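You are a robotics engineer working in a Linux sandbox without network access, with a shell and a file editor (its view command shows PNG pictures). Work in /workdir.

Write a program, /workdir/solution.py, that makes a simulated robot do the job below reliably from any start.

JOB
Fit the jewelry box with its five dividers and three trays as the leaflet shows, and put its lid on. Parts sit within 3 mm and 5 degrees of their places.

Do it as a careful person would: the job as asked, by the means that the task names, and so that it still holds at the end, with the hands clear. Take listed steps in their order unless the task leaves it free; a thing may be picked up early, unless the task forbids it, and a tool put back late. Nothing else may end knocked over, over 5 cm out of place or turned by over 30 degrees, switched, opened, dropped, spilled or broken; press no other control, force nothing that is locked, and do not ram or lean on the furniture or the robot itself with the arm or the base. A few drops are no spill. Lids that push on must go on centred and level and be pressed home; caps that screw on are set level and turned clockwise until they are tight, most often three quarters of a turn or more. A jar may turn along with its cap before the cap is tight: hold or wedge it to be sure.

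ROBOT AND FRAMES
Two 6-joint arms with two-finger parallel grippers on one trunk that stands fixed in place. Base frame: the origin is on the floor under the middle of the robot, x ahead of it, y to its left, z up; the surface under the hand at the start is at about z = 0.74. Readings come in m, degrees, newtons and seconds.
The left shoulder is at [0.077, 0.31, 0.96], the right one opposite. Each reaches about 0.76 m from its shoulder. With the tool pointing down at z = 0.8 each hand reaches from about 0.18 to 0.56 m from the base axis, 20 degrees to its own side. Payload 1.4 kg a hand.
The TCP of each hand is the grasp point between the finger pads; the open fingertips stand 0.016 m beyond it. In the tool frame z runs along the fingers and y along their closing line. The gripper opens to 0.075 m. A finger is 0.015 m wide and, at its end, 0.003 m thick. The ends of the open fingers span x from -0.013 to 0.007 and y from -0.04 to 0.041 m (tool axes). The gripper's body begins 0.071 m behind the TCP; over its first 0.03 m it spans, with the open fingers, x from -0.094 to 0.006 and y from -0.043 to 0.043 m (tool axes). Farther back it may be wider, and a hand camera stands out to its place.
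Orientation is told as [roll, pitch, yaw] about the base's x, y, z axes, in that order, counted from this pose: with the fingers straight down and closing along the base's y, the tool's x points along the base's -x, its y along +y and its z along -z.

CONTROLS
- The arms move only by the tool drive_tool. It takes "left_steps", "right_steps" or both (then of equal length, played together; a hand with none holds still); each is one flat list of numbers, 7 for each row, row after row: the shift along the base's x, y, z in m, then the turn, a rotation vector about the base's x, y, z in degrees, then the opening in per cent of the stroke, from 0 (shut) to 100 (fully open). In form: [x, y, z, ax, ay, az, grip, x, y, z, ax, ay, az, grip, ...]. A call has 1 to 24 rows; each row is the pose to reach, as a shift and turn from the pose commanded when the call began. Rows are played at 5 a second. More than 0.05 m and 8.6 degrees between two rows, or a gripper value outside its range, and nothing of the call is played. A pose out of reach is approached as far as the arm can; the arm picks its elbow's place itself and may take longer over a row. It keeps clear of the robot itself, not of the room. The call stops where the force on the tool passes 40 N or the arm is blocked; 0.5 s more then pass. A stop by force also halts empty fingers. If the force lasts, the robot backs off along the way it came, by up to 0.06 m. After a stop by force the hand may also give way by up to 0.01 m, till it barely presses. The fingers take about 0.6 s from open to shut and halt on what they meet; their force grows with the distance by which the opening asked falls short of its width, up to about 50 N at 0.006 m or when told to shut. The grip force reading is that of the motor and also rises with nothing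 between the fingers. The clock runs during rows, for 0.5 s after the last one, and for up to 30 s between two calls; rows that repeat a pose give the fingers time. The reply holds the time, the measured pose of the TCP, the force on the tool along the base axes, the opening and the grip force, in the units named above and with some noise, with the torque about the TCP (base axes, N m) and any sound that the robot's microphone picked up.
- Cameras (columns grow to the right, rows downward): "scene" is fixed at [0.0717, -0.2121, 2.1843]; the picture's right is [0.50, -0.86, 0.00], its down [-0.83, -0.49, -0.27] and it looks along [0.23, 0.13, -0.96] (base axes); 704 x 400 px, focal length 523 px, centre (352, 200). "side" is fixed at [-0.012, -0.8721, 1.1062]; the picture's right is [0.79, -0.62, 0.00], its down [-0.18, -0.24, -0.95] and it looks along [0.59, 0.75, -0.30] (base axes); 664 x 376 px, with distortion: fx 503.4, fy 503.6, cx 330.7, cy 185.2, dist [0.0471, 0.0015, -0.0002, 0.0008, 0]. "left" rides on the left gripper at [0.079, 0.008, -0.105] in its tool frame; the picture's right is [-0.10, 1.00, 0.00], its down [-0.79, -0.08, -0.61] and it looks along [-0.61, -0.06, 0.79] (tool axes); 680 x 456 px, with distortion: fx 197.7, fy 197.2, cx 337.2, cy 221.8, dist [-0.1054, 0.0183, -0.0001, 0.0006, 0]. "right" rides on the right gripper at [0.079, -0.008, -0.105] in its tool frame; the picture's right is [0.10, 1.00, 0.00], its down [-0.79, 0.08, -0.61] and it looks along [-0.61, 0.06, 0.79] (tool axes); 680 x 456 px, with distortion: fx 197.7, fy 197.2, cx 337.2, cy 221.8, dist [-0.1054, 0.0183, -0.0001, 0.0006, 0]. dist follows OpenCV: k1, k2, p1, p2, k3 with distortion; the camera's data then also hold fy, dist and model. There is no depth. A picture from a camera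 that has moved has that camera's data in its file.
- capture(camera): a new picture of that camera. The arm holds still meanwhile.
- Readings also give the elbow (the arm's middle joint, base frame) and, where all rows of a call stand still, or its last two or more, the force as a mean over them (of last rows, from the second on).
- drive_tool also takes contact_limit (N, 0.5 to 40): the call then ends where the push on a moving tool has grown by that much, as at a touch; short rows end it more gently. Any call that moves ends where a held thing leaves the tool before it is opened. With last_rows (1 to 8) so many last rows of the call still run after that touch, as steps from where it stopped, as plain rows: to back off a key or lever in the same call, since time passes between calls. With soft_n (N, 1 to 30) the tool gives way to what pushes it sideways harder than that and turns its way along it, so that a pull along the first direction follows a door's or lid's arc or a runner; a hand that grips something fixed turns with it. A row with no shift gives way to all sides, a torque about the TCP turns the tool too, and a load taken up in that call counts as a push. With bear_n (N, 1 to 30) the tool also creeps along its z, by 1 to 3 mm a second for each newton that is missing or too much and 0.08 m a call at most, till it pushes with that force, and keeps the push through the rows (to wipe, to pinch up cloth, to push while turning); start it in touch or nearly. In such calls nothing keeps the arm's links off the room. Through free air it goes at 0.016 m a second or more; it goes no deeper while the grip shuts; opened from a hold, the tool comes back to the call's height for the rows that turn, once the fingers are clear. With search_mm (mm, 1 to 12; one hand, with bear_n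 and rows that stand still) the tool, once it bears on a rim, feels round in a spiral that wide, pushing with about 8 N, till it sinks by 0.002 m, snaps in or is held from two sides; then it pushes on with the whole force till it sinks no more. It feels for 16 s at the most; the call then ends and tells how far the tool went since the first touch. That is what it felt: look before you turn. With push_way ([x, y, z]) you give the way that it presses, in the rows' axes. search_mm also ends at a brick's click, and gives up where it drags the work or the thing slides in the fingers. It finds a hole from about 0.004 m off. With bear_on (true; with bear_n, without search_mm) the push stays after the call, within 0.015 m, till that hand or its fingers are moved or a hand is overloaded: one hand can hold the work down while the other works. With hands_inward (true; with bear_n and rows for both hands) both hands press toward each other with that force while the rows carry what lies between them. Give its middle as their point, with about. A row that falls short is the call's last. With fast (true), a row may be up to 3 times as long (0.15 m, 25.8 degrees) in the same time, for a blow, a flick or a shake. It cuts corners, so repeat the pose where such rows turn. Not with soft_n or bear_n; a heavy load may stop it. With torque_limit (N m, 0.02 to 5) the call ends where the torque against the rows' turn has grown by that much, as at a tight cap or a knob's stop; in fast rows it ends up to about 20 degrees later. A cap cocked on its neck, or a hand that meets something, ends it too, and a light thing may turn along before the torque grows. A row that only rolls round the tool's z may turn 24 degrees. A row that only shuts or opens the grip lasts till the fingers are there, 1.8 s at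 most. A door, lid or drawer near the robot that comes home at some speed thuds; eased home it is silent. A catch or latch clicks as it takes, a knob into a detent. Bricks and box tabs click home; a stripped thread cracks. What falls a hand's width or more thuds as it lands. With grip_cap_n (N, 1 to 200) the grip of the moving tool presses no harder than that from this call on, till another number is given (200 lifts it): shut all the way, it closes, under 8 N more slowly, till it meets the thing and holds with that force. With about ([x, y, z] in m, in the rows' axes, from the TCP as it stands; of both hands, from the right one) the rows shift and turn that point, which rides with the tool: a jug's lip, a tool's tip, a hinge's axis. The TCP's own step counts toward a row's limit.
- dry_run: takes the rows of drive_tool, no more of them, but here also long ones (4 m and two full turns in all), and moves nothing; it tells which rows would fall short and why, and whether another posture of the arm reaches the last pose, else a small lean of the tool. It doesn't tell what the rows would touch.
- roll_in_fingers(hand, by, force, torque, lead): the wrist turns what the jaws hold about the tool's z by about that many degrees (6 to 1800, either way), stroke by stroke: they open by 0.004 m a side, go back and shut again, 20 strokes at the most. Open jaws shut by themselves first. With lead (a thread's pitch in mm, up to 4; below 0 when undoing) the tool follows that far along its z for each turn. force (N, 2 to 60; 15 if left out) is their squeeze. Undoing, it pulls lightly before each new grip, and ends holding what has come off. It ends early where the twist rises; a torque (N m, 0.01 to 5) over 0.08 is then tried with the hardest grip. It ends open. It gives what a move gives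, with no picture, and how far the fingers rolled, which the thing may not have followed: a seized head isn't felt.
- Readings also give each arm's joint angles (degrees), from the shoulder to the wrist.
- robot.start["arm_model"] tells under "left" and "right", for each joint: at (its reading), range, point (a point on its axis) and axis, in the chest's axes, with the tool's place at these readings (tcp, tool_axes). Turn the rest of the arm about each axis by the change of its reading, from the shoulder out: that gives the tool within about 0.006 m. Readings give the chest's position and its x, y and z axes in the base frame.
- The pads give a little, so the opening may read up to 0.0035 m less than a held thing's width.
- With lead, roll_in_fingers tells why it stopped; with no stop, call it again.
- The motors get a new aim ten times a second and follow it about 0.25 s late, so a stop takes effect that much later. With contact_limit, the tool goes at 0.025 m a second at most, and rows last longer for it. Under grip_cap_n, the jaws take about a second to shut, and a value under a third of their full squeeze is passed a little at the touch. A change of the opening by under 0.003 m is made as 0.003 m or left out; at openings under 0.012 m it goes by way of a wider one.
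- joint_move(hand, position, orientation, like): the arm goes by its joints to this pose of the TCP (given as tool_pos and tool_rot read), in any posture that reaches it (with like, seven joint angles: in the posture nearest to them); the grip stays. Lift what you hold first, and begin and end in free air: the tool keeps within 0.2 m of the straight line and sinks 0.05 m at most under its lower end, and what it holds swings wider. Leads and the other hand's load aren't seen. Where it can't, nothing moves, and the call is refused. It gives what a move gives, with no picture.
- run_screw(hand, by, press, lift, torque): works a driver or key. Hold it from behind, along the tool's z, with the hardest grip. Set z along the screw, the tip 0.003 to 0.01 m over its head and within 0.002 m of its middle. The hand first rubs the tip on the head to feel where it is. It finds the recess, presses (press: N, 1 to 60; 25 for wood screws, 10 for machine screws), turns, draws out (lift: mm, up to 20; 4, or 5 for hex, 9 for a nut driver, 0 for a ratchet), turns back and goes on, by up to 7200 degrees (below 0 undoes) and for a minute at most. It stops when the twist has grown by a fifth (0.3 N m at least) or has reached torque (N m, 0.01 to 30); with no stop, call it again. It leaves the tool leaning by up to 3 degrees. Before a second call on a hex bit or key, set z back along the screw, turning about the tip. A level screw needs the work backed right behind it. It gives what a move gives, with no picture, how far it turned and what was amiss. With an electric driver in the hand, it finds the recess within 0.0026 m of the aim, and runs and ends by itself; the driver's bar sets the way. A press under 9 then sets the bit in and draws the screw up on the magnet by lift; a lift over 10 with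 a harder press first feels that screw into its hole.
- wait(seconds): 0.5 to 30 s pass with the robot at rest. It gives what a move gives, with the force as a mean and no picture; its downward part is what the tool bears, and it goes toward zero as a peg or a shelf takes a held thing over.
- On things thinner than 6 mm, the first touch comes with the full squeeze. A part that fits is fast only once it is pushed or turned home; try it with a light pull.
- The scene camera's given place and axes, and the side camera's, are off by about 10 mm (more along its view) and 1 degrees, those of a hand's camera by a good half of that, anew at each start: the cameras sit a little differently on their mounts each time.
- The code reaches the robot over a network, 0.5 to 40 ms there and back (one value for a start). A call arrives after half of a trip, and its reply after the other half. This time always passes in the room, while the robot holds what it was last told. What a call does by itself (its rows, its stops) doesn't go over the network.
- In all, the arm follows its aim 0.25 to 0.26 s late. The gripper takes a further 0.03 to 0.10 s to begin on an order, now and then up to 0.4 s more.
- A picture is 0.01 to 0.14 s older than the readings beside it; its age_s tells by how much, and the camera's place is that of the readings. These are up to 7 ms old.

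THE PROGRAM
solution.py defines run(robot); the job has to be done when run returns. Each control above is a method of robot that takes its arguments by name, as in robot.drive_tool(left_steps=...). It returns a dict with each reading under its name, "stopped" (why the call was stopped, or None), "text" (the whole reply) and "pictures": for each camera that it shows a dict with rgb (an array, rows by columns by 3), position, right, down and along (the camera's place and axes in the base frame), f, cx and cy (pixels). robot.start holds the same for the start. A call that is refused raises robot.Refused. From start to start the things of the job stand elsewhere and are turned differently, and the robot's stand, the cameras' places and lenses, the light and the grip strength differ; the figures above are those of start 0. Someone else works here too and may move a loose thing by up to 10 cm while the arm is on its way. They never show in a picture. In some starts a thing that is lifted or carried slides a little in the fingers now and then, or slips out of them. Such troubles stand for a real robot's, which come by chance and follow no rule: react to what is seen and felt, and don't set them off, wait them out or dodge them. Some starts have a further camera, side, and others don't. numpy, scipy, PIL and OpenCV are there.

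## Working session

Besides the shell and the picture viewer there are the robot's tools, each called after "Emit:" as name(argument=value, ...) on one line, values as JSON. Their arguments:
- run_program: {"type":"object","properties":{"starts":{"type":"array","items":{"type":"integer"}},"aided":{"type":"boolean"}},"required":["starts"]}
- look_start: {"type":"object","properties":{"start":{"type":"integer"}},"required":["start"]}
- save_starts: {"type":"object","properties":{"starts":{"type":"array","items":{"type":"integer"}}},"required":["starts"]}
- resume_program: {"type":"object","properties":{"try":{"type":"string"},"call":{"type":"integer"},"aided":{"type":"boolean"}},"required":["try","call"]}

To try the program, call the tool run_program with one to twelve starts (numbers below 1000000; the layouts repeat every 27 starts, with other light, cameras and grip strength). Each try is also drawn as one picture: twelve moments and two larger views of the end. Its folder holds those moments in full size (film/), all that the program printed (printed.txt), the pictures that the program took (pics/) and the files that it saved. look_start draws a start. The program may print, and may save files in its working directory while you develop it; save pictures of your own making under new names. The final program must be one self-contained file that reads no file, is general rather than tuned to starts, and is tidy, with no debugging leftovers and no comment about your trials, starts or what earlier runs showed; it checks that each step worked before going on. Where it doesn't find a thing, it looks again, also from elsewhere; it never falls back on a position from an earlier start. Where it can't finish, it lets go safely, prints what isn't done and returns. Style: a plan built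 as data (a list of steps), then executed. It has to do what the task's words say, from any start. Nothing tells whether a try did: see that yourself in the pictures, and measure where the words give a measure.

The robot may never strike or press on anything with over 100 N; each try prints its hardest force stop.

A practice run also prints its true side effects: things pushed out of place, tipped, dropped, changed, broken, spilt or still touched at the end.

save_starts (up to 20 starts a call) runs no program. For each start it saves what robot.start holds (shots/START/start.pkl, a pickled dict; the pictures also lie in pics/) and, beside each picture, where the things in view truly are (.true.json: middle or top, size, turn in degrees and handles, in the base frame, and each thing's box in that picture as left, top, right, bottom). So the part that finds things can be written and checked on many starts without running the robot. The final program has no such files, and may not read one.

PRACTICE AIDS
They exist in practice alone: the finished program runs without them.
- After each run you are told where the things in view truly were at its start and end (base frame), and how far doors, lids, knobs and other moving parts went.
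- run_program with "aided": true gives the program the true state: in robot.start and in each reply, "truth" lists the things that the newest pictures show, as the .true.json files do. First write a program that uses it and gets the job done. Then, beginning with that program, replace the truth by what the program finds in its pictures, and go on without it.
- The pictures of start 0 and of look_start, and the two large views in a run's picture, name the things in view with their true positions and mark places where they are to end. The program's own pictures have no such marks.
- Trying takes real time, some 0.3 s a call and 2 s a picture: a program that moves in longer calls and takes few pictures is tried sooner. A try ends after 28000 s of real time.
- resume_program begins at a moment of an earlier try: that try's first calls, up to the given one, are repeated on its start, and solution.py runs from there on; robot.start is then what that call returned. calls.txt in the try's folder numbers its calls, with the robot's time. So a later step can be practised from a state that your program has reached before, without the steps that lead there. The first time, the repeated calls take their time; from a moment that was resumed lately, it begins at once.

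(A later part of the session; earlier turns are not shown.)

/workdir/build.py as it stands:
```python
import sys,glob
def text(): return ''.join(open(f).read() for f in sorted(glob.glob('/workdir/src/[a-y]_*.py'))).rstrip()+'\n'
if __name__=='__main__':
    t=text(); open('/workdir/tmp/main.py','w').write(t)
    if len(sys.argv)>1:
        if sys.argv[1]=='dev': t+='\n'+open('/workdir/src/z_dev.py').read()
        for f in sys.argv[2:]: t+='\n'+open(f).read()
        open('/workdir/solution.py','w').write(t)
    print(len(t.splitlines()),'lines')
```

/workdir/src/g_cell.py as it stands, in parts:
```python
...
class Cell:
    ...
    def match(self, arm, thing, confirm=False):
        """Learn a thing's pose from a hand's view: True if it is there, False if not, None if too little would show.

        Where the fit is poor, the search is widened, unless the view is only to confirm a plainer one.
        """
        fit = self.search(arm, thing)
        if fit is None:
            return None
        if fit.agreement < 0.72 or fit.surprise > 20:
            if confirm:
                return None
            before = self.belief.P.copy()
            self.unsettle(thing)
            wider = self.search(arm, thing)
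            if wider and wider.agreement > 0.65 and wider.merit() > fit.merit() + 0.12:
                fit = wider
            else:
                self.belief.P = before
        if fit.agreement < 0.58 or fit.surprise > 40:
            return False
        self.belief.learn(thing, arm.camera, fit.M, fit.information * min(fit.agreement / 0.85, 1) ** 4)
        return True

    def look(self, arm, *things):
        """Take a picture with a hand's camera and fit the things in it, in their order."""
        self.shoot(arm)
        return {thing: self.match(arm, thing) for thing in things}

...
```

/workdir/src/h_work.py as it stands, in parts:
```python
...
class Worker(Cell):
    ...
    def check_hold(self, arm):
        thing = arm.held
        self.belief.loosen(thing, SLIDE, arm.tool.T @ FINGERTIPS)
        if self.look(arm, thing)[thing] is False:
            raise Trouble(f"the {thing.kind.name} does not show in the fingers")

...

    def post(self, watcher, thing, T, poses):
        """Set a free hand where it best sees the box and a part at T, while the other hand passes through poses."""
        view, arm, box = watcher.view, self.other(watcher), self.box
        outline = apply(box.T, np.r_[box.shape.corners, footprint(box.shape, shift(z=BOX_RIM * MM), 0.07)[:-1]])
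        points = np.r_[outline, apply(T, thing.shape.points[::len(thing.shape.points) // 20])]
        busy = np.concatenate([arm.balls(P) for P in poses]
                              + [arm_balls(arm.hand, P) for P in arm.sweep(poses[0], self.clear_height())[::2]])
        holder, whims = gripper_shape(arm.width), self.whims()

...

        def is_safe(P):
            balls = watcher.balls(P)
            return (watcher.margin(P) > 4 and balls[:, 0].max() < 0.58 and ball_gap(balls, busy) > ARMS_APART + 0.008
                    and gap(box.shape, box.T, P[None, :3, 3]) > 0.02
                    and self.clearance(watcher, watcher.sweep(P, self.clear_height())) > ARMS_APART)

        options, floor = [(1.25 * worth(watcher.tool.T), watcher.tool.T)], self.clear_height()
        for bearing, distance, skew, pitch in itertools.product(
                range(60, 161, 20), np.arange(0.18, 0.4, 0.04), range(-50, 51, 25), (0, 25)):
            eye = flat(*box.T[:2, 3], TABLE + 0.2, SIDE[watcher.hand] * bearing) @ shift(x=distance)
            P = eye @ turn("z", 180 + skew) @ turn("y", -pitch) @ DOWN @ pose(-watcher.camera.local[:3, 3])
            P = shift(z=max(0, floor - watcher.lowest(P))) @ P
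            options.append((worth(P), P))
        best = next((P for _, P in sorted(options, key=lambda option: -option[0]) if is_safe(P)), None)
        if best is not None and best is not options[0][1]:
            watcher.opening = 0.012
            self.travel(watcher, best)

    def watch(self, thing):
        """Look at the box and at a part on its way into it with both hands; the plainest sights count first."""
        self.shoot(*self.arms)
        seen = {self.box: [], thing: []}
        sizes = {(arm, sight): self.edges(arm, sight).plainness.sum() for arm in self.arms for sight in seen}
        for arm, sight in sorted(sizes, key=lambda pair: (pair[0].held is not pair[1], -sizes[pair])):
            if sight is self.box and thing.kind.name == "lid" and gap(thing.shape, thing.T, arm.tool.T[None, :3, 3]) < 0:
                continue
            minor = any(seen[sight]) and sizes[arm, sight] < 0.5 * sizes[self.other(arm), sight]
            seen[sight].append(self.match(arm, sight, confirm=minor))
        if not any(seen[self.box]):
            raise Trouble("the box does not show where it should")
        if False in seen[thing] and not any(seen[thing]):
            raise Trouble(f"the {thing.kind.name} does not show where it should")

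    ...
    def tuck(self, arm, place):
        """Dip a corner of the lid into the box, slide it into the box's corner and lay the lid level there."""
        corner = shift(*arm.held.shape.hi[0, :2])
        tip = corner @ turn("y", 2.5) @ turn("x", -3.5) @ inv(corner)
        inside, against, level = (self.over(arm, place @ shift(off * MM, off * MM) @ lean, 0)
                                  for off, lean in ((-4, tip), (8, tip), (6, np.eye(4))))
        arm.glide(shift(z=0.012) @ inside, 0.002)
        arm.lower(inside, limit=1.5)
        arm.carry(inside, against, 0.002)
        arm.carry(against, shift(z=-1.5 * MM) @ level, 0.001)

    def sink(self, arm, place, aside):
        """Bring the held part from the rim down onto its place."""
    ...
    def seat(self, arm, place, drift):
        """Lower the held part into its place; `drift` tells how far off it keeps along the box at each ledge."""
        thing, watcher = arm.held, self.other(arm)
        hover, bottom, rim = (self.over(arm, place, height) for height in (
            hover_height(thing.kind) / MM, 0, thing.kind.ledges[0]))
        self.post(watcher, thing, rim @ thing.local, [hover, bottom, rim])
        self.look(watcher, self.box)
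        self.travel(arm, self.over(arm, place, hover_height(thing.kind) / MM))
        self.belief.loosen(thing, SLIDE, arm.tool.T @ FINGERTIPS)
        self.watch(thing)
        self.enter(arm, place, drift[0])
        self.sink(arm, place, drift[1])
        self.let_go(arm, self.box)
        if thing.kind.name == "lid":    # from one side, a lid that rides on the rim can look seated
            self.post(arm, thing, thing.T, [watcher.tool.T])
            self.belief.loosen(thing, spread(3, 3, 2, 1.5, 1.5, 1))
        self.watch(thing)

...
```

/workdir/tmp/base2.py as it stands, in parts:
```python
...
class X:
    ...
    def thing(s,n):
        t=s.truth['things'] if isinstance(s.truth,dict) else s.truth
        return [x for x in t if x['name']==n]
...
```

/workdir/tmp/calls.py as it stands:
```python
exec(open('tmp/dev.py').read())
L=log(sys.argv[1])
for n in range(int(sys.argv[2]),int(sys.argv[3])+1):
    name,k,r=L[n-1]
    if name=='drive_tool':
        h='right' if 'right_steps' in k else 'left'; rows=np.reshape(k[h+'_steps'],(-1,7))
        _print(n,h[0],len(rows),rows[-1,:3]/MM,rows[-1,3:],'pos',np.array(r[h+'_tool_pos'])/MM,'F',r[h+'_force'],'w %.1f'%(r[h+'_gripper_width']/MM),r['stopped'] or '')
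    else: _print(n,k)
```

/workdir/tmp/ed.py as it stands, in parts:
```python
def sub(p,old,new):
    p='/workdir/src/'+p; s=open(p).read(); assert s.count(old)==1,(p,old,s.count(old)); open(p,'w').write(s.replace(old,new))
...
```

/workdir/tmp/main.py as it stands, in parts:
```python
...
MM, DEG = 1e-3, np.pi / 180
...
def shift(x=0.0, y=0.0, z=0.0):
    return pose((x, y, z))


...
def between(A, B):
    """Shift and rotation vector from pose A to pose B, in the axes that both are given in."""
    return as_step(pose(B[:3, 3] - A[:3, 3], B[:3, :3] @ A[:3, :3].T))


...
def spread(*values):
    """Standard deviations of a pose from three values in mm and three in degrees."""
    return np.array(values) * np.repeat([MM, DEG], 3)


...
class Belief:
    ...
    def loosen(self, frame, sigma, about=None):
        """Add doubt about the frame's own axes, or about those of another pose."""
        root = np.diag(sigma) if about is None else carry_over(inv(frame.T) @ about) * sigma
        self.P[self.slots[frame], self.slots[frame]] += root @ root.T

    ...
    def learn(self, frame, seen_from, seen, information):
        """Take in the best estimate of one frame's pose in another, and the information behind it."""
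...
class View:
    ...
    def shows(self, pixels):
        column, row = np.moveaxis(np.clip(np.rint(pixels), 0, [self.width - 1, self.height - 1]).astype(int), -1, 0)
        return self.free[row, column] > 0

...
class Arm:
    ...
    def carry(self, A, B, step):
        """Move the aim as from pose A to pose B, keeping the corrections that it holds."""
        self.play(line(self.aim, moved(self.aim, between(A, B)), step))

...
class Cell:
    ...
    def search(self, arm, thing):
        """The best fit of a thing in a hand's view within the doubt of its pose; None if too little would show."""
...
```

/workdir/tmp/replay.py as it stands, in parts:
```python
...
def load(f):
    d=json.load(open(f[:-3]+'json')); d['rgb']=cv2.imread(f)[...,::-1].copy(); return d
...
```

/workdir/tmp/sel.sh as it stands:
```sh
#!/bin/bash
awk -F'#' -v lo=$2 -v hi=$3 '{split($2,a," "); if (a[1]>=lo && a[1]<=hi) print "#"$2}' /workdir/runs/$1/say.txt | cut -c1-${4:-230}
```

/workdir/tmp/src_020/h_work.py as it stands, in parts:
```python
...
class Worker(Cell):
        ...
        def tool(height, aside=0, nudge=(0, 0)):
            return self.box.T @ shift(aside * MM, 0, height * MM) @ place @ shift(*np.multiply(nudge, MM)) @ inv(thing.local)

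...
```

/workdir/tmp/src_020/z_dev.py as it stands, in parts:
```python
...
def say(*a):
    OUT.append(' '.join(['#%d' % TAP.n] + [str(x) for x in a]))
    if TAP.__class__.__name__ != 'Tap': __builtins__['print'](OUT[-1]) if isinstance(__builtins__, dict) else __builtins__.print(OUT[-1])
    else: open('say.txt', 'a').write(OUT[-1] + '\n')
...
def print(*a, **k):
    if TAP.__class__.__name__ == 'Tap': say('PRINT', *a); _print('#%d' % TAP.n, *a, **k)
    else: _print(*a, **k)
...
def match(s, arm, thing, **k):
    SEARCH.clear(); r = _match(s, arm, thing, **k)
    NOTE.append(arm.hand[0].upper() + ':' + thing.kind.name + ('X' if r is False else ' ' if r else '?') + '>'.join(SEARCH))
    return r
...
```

```bash
cd /workdir; cat tmp/t_v.py; cat tmp/dev.py; tmp/sel.sh 021_start10 590 652 200; python tmp/calls.py 021_start15 132 145 | cut -c1-200
```

```text
exec(open('tmp/dev.py').read())
# usage: t_v.py kinds run:n[:x0,y0,x1,y1] ...
names=sys.argv[1].split(','); ims=[]; S=float(os.environ.get('S',2))
for a in sys.argv[2:]:
    run,n,*crop=a.split(':'); n=int(n)
    s=snap(run,n); p=pic(run,n); arm=[a for a in s.arms if a.hand==p['name']][0]
    arm.view=s.hand_view(arm,p); fits=[]
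    for name in names:
        for t in s.of_kind(name):
            if t.located:
                FITS.clear(); s.match(arm,t); fits+=FITS[-1:]
    im=overlay(p,arm.view,[] if os.environ.get('RAW') else fits,S)
    if crop: x0,y0,x1,y1=[int(int(v)*S) for v in crop[0].split(',')]; im=im[y0:y1,x0:x1]
    ims.append(im)
W=max(i.shape[1] for i in ims)
cv2.imwrite('tmp/a.png',np.vstack([np.pad(i,((0,4),(0,W-i.shape[1]),(0,0))) for i in ims]))
import sys,pickle,glob,json,os
src=open('/workdir/tmp/main.py').read()+'\n'+open('/workdir/src/z_dev.py').read()
exec(compile(src,'devsol','exec'),globals())
sys.path.insert(0,'/workdir/tmp')
from mont import mont
class _T: n=0; t=0; truth=[]
TAP=_T()
Worker.failures=0; CUR=[0,0]
def snap(run,n,tag='snap'):
    s=Load(open(glob.glob(f'/workdir/runs/{run}/snap/{tag}_{n:04d}.pkl')[0],'rb')).load(); WORKER[0]=s; TAP.wait=TAP.__dict__.get('wait') or (lambda **k: next(r for _,_,r in log(CUR[0])[CUR[1]-1::-1] if 'left_tool_pos' in r)); CUR[:]=run,n; return s
def pic(run,n):
    k=sorted(int(x[-8:-4]) for x in glob.glob(f'/workdir/runs/{run}/snap/snap_*')).index(n); f=sorted((x for x in glob.glob(f'/workdir/runs/{run}/pics/*.png') if '/000_' not in x),key=lambda x:int(os.path.basename(x).split('_')[0]))[k]; d=json.load(open(f[:-3]+'json')); d['rgb']=cv2.imread(f)[...,::-1].copy(); d['name']=f.split('_')[-1][:-4]; return d
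def log(run): return pickle.load(open(glob.glob(f'/workdir/runs/{run}/log.pkl')[0],'rb'))
def overlay(p,view,fits,scale=2):
    im=cv2.resize(p['rgb'][...,::-1],None,fx=scale,fy=scale,interpolation=cv2.INTER_CUBIC)
    for e,f,ex in fits:
        px,n,_=e.project(view,f.M); o,w=edge_offsets(view,e,px,n,1.5)
        for q,a,b in zip(px,o,w): cv2.circle(im,tuple(np.round(((q+.5)*scale-.5)*8).astype(int).tolist()),7,(0,255,0) if b>0 and abs(a)<.8 else (0,0,255),-1,cv2.LINE_AA,3)
    return im
#592 watch R:red 0.83/345/s0 L:box 0.90/312/s0 R:box 0.80/162/s1 L:red 0.76/81/s0 rel [ 3.7  0.4 29.2  0.1  0.  -0.2] ERR [0.3 0.6 0.2]
#598    lower True 6 3.1,0.2,28.3|-0.1 f0.3 ; 2.5,0.3,27.4|-0.1 f-0.3 ; 3.6,0.2,25.4|-0.2 f0.3 ; 1.4,1.3,24.9|0.1 f0.1 ; 1.9,1.0,24.5|-0.0 f0.5 ; 2.8,-0.8,20.5|0.1 f-0.2 F [ 1.6  1.3 -0.1]
#601 watch R:red 0.81/296/s0 L:box 0.91/348/s0 R:box 0.77/176/s0 L:red?0.62/48/s1 rel [ 3.2 -0.5 20.  -0.1 -0.  -0.1] ERR [-0.2 -0.2  0. ]
#606    lower True 5 2.8,-1.1,19.3|-0.0 f-0.7 ; 2.5,-1.2,18.7|-0.0 f-0.1 ; 1.4,-0.9,17.0|0.0 f1.3 ; 0.6,-0.8,16.3|0.1 f0.0 ; 0.8,-0.4,14.4|0.1 f1.1 F [-1.8 -1.8  1.2]
#614    lower False 6 0.0,-0.1,0.0|0.1 f0.9 ; -0.3,-0.4,-0.3|-0.0 f6.6 F [3.3 0.8 6.7]
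#617 watch R:red 0.88/345/s1 L:box 0.94/325/s0 R:box 0.84/256/s1 L:red?0.68/28/s0 rel [ 0.3  0.4  0.2  0.2  0.2 -0.1] ERR [-0.2  0.1  0.2]
#623 watch R:red 0.92/521/s1 L:box 0.93/340/s1 R:box 0.88/288/s1 L:red?0.69/42/s0 rel [ 0.6  0.4  0.2 -0.2 -0.2 -0.1] ERR [0.1 0.2 0.2]
#623 truth [('long ', -0.1, 20.4, 22.0, 0), ('long ', -0.1, -21.4, 22.0, 0), ('short', 44.5, -1.5, 22.0, 0), ('short', -0.2, -1.0, 22.0, 0), ('short', -44.9, -0.4, 22.0, 0), ('red-l', -59.0, 0.3, 45.0
#623 ==== put_in ('green', -0.3, 0, 0, (3, 2)) t=610 real=710
#623 approach green left pitch 10 roll 0 w 6.0 cost 0.0 [260.8 -80.5 741.9] 90
#628 look L:green 0.88/494/s2
#631 look L:green 0.90/463/s2
#642 look L:green 0.83/420/s0
#643 gripped w 4.9 miss [ 1.2  0.9  0.2 -0.1 -0.1 -0.1] err [ 3.9  0.5 -2.6  0.6 -0.6 -2.1]
#647 look L:green 0.86/402/s0
#647 hold [-1.5  0.1  0.1  0.1 -0.7 -0.5] w 4.9
#650 look R:box 0.70/374/s6>0.70/374/s3
132 {'camera': 'left'}
133 l 1 [ 2.2  0.1 -3.5] [ 0.2 -0.2 -0.4 32. ] pos [630.1 426.  804.3] F [-2.8, -1.1, 0.2] w 24.3 
134 l 1 [ 1.8 -0.  -3.6] [ 0.1 -0.  -0.2 32. ] pos [631.5 426.1 801.5] F [-4.1, -0.8, 1.5] w 24.3 
135 l 1 [ 1.7 -0.  -3.7] [ 0.1  0.  -0.1 32. ] pos [637.2 426.6 798.4] F [-4.6, 0.1, 0.4] w 24.3 
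136 l 1 [ 0.1 -0.1 -4.1] [ 0.   0.2  0.1 32. ] pos [637.5 426.6 795.8] F [-0.5, 0.7, 0.3] w 24.3 
137 l 1 [ 0.2 -0.1 -4.1] [-0.   0.2  0.3 32. ] pos [636.8 426.8 791.5] F [0.1, 0.2, 0.5] w 24.3 
138 l 1 [ 0.8 -0.1 -3.9] [ 0.   0.1  0.3 32. ] pos [641.2 425.7 786.8] F [-4.5, -0.8, -0.2] w 24.3 
139 l 1 [-0.2  0.3 -4.2] [-0.   0.1  0.3 32. ] pos [638.1 425.4 782.5] F [-0.4, -0.2, 1.1] w 24.3 
140 l 1 [ 1.2  0.5 -3.8] [ 0.  -0.1  0.3 32. ] pos [640.4 426.6 777.5] F [-4.0, -0.8, 1.0] w 24.3 
141 l 1 [ 0.3  0.  -1.5] [ 0.  -0.1 -0.  32. ] pos [640.4 426.5 777.3] F [0.2, 0.1, 0.7] w 24.3 
142 l 1 [ 0.3  0.1 -1.5] [ 0.  -0.1 -0.  32. ] pos [636.9 426.2 770.6] F [2.2, -2.1, 6.3] w 24.2 
143 {'seconds': 0.5}
144 {'camera': 'left'}
145 l 4 [-4.9 -1.1 75.9] [ 0.  0.  0. 32.] pos [638.7 425.5 845.1] F [2.2, 0.5, -0.4] w 24.3 
```

```bash
cd /workdir; python build.py; S=1.6 python tmp/t_v.py box 021_start10:650 021_start10:742
```

```text
1695 lines
```

View /workdir/tmp/a.png

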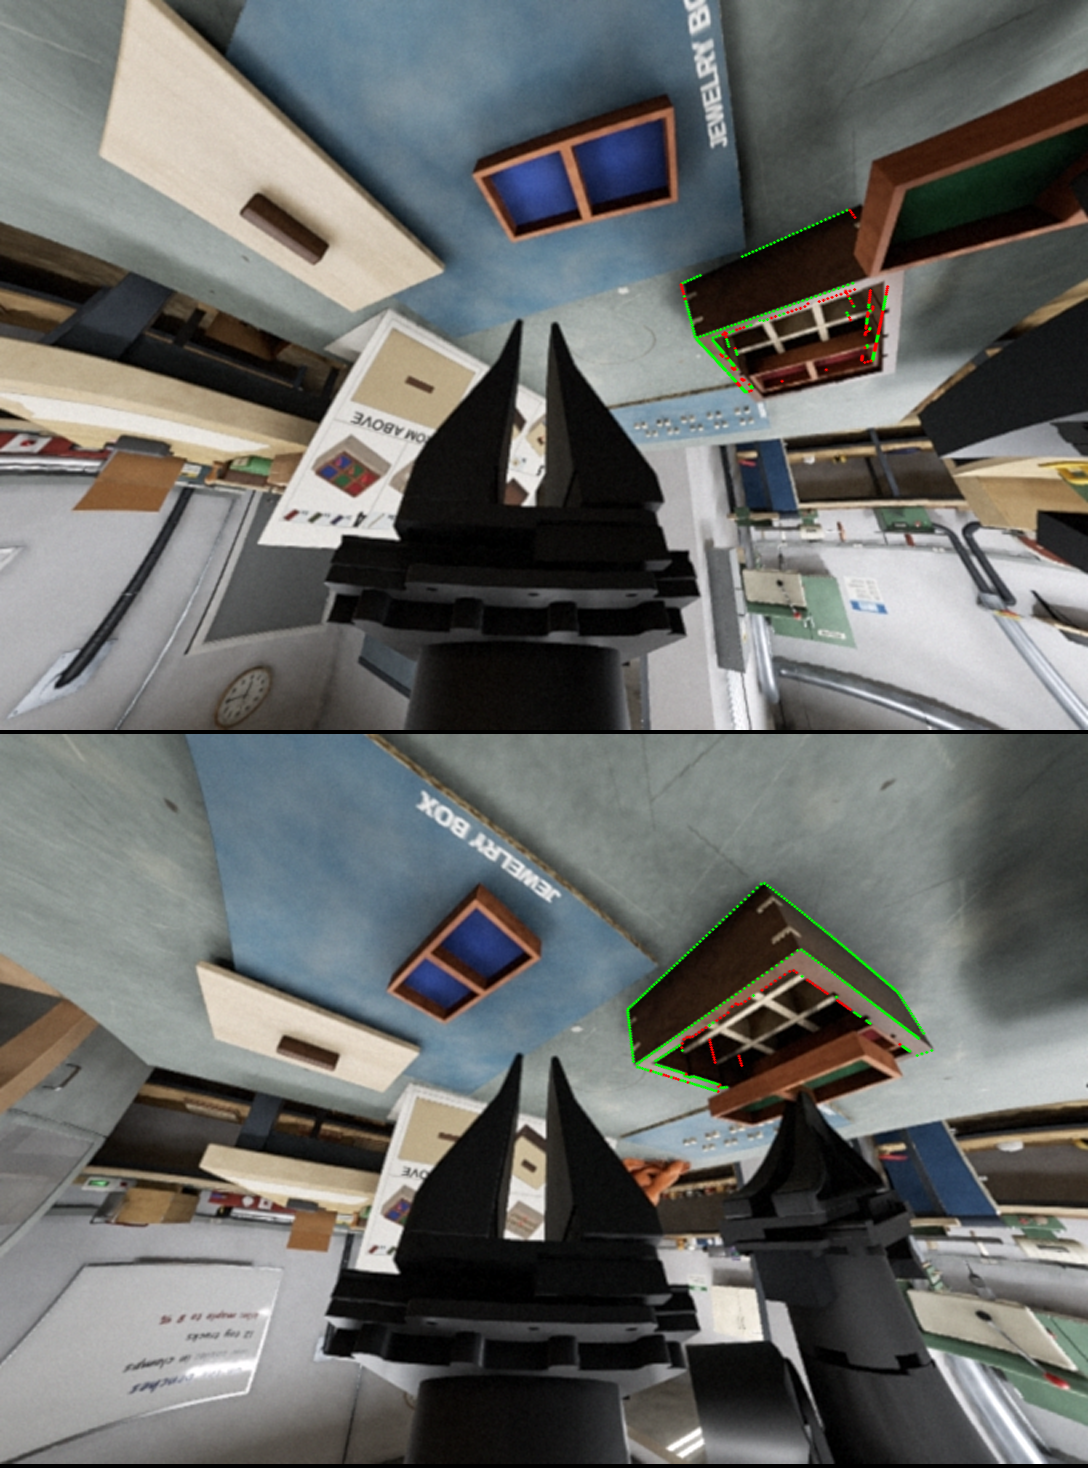

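```bash
cd /workdir; python - <<'E'
import glob,pickle,re,numpy as np
for d in sorted(glob.glob('runs/01[4-9]*')+glob.glob('runs/02*')):
    try: L=pickle.load(open(d+'/log.pkl','rb')); say=open(d+'/say.txt').read().splitlines()
    except Exception as e: continue
    ev=[]
    for i,(n,k,r) in enumerate(L):
        if r.get('stopped') and 'left the tool' in r['stopped']:
            g=[int(l.split()[0][1:]) for l in say if 'gripped' in l and int(l.split()[0][1:])<=i+1]
            what=[l.split()[2] for l in say if ' approach ' in l and int(l.split()[0][1:])<=i+1][-1]
            h='left' if 'left_steps' in k else 'right'
            p0=np.array(L[g[-1]-1][2][h+'_tool_pos']); p=np.array(r[h+'_tool_pos'])
            ev.append('%s call+%d t+%.1f dz %.0f dxy %.0f %s'%(what,i+1-g[-1],r['time_s']-L[g[-1]-1][2]['time_s'],(p-p0)[2]*1e3,np.hypot(*(p-p0)[:2])*1e3,re.search(r'row \d+',r['stopped']).group()+'/%d'%(len(k[h+'_steps'])//7)))
    print(d[5:],sum('gripped' in l for l in say),ev)
E
```

```text
014_start0 2 []
015_start0 5 []
016_start0 2 []
016_start11 10 []
016_start5 10 ['lid call+25 t+50.0 dz 142 dxy 214 row 24/24']
017_start0 10 []
017_start1 9 ['lid call+108 t+126.8 dz 65 dxy 263 row 4/4']
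017_start17 10 []
017_start2 11 []
017_start22 11 []
017_start7 9 []
018_start1 12 ['green call+84 t+109.7 dz 128 dxy 355 row 17/24']
018_start13 10 []
018_start17 13 []
018_start2 11 []
018_start22 8 []
018_start25 11 ['lid call+2 t+3.3 dz 63 dxy 63 row 5/5']
018_start7 10 []
018_start9 10 []
019_start1 0 []
019_start10 0 []
019_start13 0 []
019_start15 0 []
019_start20 0 []
019_start22 0 []
019_start25 0 []
019_start26 0 []
019_start4 0 []
019_start8 0 []
020_start1 12 ['short call+2 t+3.1 dz 73 dxy 6 row 4/4', 'lid call+7 t+12.8 dz 82 dxy 108 row 4/21']
020_start10 12 []
020_start13 12 []
020_start15 0 []
020_start22 11 []
020_start25 11 []
020_start4 12 []
020_start8 12 []
021_start1 12 ['short call+7 t+8.3 dz 75 dxy 168 row 10/21', 'lid call+9 t+13.1 dz 79 dxy 116 row 4/22']
021_start10 12 []
021_start13 10 []
021_start15 10 []
021_start25 10 []
021_start4 10 []
021_start5 11 []
021_start8 10 []
```

```bash
cd /workdir; python - <<'E'
import glob,re,numpy as np
rows=[]
for d in sorted(glob.glob('runs/021*')):
    say=open(d+'/say.txt').read().splitlines()
    for i,l in enumerate(say):
        if ' hold ' in l and i+1<len(say) and ' look ' in say[i+1] and ':box' in say[i+1]:
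            a=float(re.findall(r'(\d\.\d\d)/',say[i+1])[-1])
            errs=[]
            for m in say[i+2:]:
                if 'put_in' in m or 'PRINT' in m: break
                e=re.search(r'ERR \[(.*)\]',m)
                if e: errs.append(np.array(e.group(1).split(),float))
            if errs: rows.append((a,np.abs(errs)[:,:2].max(),np.abs(errs)[:,2].max(),d[9:],say[i+1][:50],say[i+2].split()[2]))
for r in sorted(rows)[:16]: print('%.2f %.1f %.1f'%r[:3],*r[3:])
print(len(rows)); 
for r in sorted(rows,key=lambda r:-max(r[1],r[2]))[:16]: print('%.2f %.1f %.1f'%r[:3],*r[3:])
E
```

```text
Traceback (most recent call last):
  File "<stdin>", line 7, in <module>
IndexError: list index out of range
```

```bash
cd /workdir; cat > tmp/t_err.py <<'E'
import glob,re,sys,numpy as np
rows=[]
for d in sorted(sum((glob.glob('runs/%s*'%a) for a in sys.argv[1:]),[])):
    say=open(d+'/say.txt').read().splitlines()
    for i,l in enumerate(say):
        if ' hold ' in l and i+1<len(say) and ' look ' in say[i+1] and ':box' in say[i+1]:
            a=re.findall(r'(\d\.\d\d)/',say[i+1]); a=float(a[-1]) if a else 0
            errs=[]
            for m in say[i+2:]:
                if 'put_in' in m or 'PRINT' in m: break
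                e=re.search(r'ERR \[(.*)\]',m)
                if e: errs.append(np.array(e.group(1).split(),float))
            if errs: rows.append((a,np.abs(errs)[:,:2].max(),np.abs(errs)[:,2].max(),d[5:],say[i+1][:50],say[i+2].split()[2]))
for r in sorted(rows)[:12]: print('%.2f %.1f %.1f'%r[:3],*r[3:])
print(len(rows)); 
for r in sorted(rows,key=lambda r:-max(r[1],r[2]))[:16]: print('%.2f %.1f %.1f'%r[:3],*r[3:])
E
python tmp/t_err.py 021
```

```text
0.00 1.8 0.7 021_start25 #587 look R:box?- L:green
0.70 3.2 5.8 021_start10 #650 look R:box 0.70/374/s6>0.70/374/s3 L:green
0.73 0.9 0.3 021_start4 #590 look R:box 0.73/356/s8 L:green
0.81 0.9 1.3 021_start5 #820 look L:box 0.81/431/s4 R:lid
0.82 0.8 0.5 021_start25 #64 look R:box 0.82/463/s0 L:long
0.84 0.6 0.7 021_start4 #510 look L:box 0.84/471/s2 R:red
0.87 0.7 0.6 021_start1 #543 look L:box 0.87/477/s6 R:red
0.89 0.6 0.6 021_start10 #451 look R:box 0.89/548/s4 L:short
0.90 5.8 1.0 021_start1 #810 look L:box 0.90/421/s0 R:lid
0.91 0.7 0.4 021_start10 #742 look R:box 0.91/416/s7 L:green
0.91 0.9 0.7 021_start25 #412 look R:box 0.91/553/s1 L:short
0.92 0.6 0.5 021_start13 #508 look L:box 0.92/409/s3 R:red
73
0.90 5.8 1.0 021_start1 #810 look L:box 0.90/421/s0 R:lid
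0.70 3.2 5.8 021_start10 #650 look R:box 0.70/374/s6>0.70/374/s3 L:green
0.99 1.5 2.0 021_start13 #734 look L:box 0.99/398/s1 R:lid
0.00 1.8 0.7 021_start25 #587 look R:box?- L:green
0.94 1.6 0.9 021_start10 #895 look L:box 0.94/419/s1 R:lid
0.97 1.6 0.9 021_start25 #746 look L:box 0.97/508/s1 R:lid
0.95 0.4 1.4 021_start1 #236 look R:box 0.95/428/s0 L:short
0.98 1.4 0.9 021_start4 #669 look L:box 0.98/397/s1 R:blue
0.99 1.3 0.6 021_start4 #750 look L:box 0.99/453/s2 R:lid
0.81 0.9 1.3 021_start5 #820 look L:box 0.81/431/s4 R:lid
0.99 0.9 1.2 021_start1 #152 look R:box 0.99/432/s0 L:long
0.97 1.2 0.8 021_start13 #150 look R:box 0.97/481/s1 L:long
0.99 1.2 0.5 021_start13 #659 look L:box 0.99/406/s1 R:blue
0.98 1.2 0.6 021_start15 #762 look L:box 0.98/493/s1 R:lid
0.98 1.2 0.8 021_start4 #68 look R:box 0.98/476/s1 L:long
0.99 1.2 0.5 021_start8 #62 look R:box 0.99/468/s3 L:long
```

```bash
cd /workdir; cp -r src tmp/src_021; cat tmp/ed.py; python - <<'E'
exec(open('/workdir/tmp/ed.py').read())
sub('g_cell.py','''        """Learn a thing's pose from a hand's view: True if it is there, False if not, None if too little would show.
''','''        """Learn a thing's pose from a hand's view. Gives the agreement: 0 if it is not there, None if too little shows.
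''')
sub('g_cell.py','''        if fit.agreement < 0.58 or fit.surprise > 40:
            return False
        self.belief.learn(thing, arm.camera, fit.M, fit.information * min(fit.agreement / 0.85, 1) ** 4)
        return True''','''        if fit.agreement < 0.58 or fit.surprise > 40:
            return 0
        self.belief.learn(thing, arm.camera, fit.M, fit.information * min(fit.agreement / 0.85, 1) ** 4)
        return fit.agreement''')
sub('h_work.py','if self.look(arm, thing)[thing] is False:','if self.look(arm, thing)[thing] == 0:')
sub('h_work.py','if False in seen[thing] and','if 0 in seen[thing] and')
sub('h_work.py','def post(self, watcher, thing, T, poses):','def post(self, watcher, thing, T, poses, elsewhere=False):')
sub('h_work.py','''        def is_safe(P):
            balls = watcher.balls(P)
''','''        def is_open(P):
            if elsewhere and np.linalg.norm(between(watcher.tool.T, P)[:3]) < 0.1:
                return False
            balls = watcher.balls(P)
''')
sub('h_work.py','if is_safe(P)), None)','if is_open(P)), None)')
sub('h_work.py','''        self.post(watcher, thing, rim @ thing.local, [hover, bottom, rim])
        self.look(watcher, self.box)
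''','''        for elsewhere in (False, True):
            self.post(watcher, thing, rim @ thing.local, [hover, bottom, rim], elsewhere)
            agreement = self.look(watcher, self.box)[self.box]
            if agreement is None or agreement > 0.75:
                break
''')
sub('h_work.py','''        arm.carry(against, shift(z=-1.5 * MM) @ level, 0.001)
''','''        arm.carry(against, shift(z=-1.5 * MM) @ level, 0.001)
        self.belief.loosen(self.box, spread(4, 4, 0, 0, 0, 2))
''')
sub('z_dev.py',"('X' if r is False else","('X' if r == 0 else")
E
python build.py dev; python tmp/mock.py 8 | tail -3
```

```text
def sub(p,old,new):
    p='/workdir/src/'+p; s=open(p).read(); assert s.count(old)==1,(p,old,s.count(old)); open(p,'w').write(s.replace(old,new))
def cut(p,a,b,new):
    p='/workdir/src/'+p; s=open(p).read(); i=s.index(a); j=s.index(b,i) if b else len(s); open(p,'w').write(s[:i]+new+s[j:])
1829 lines
#762 done
#762 end t=497 real=61
```

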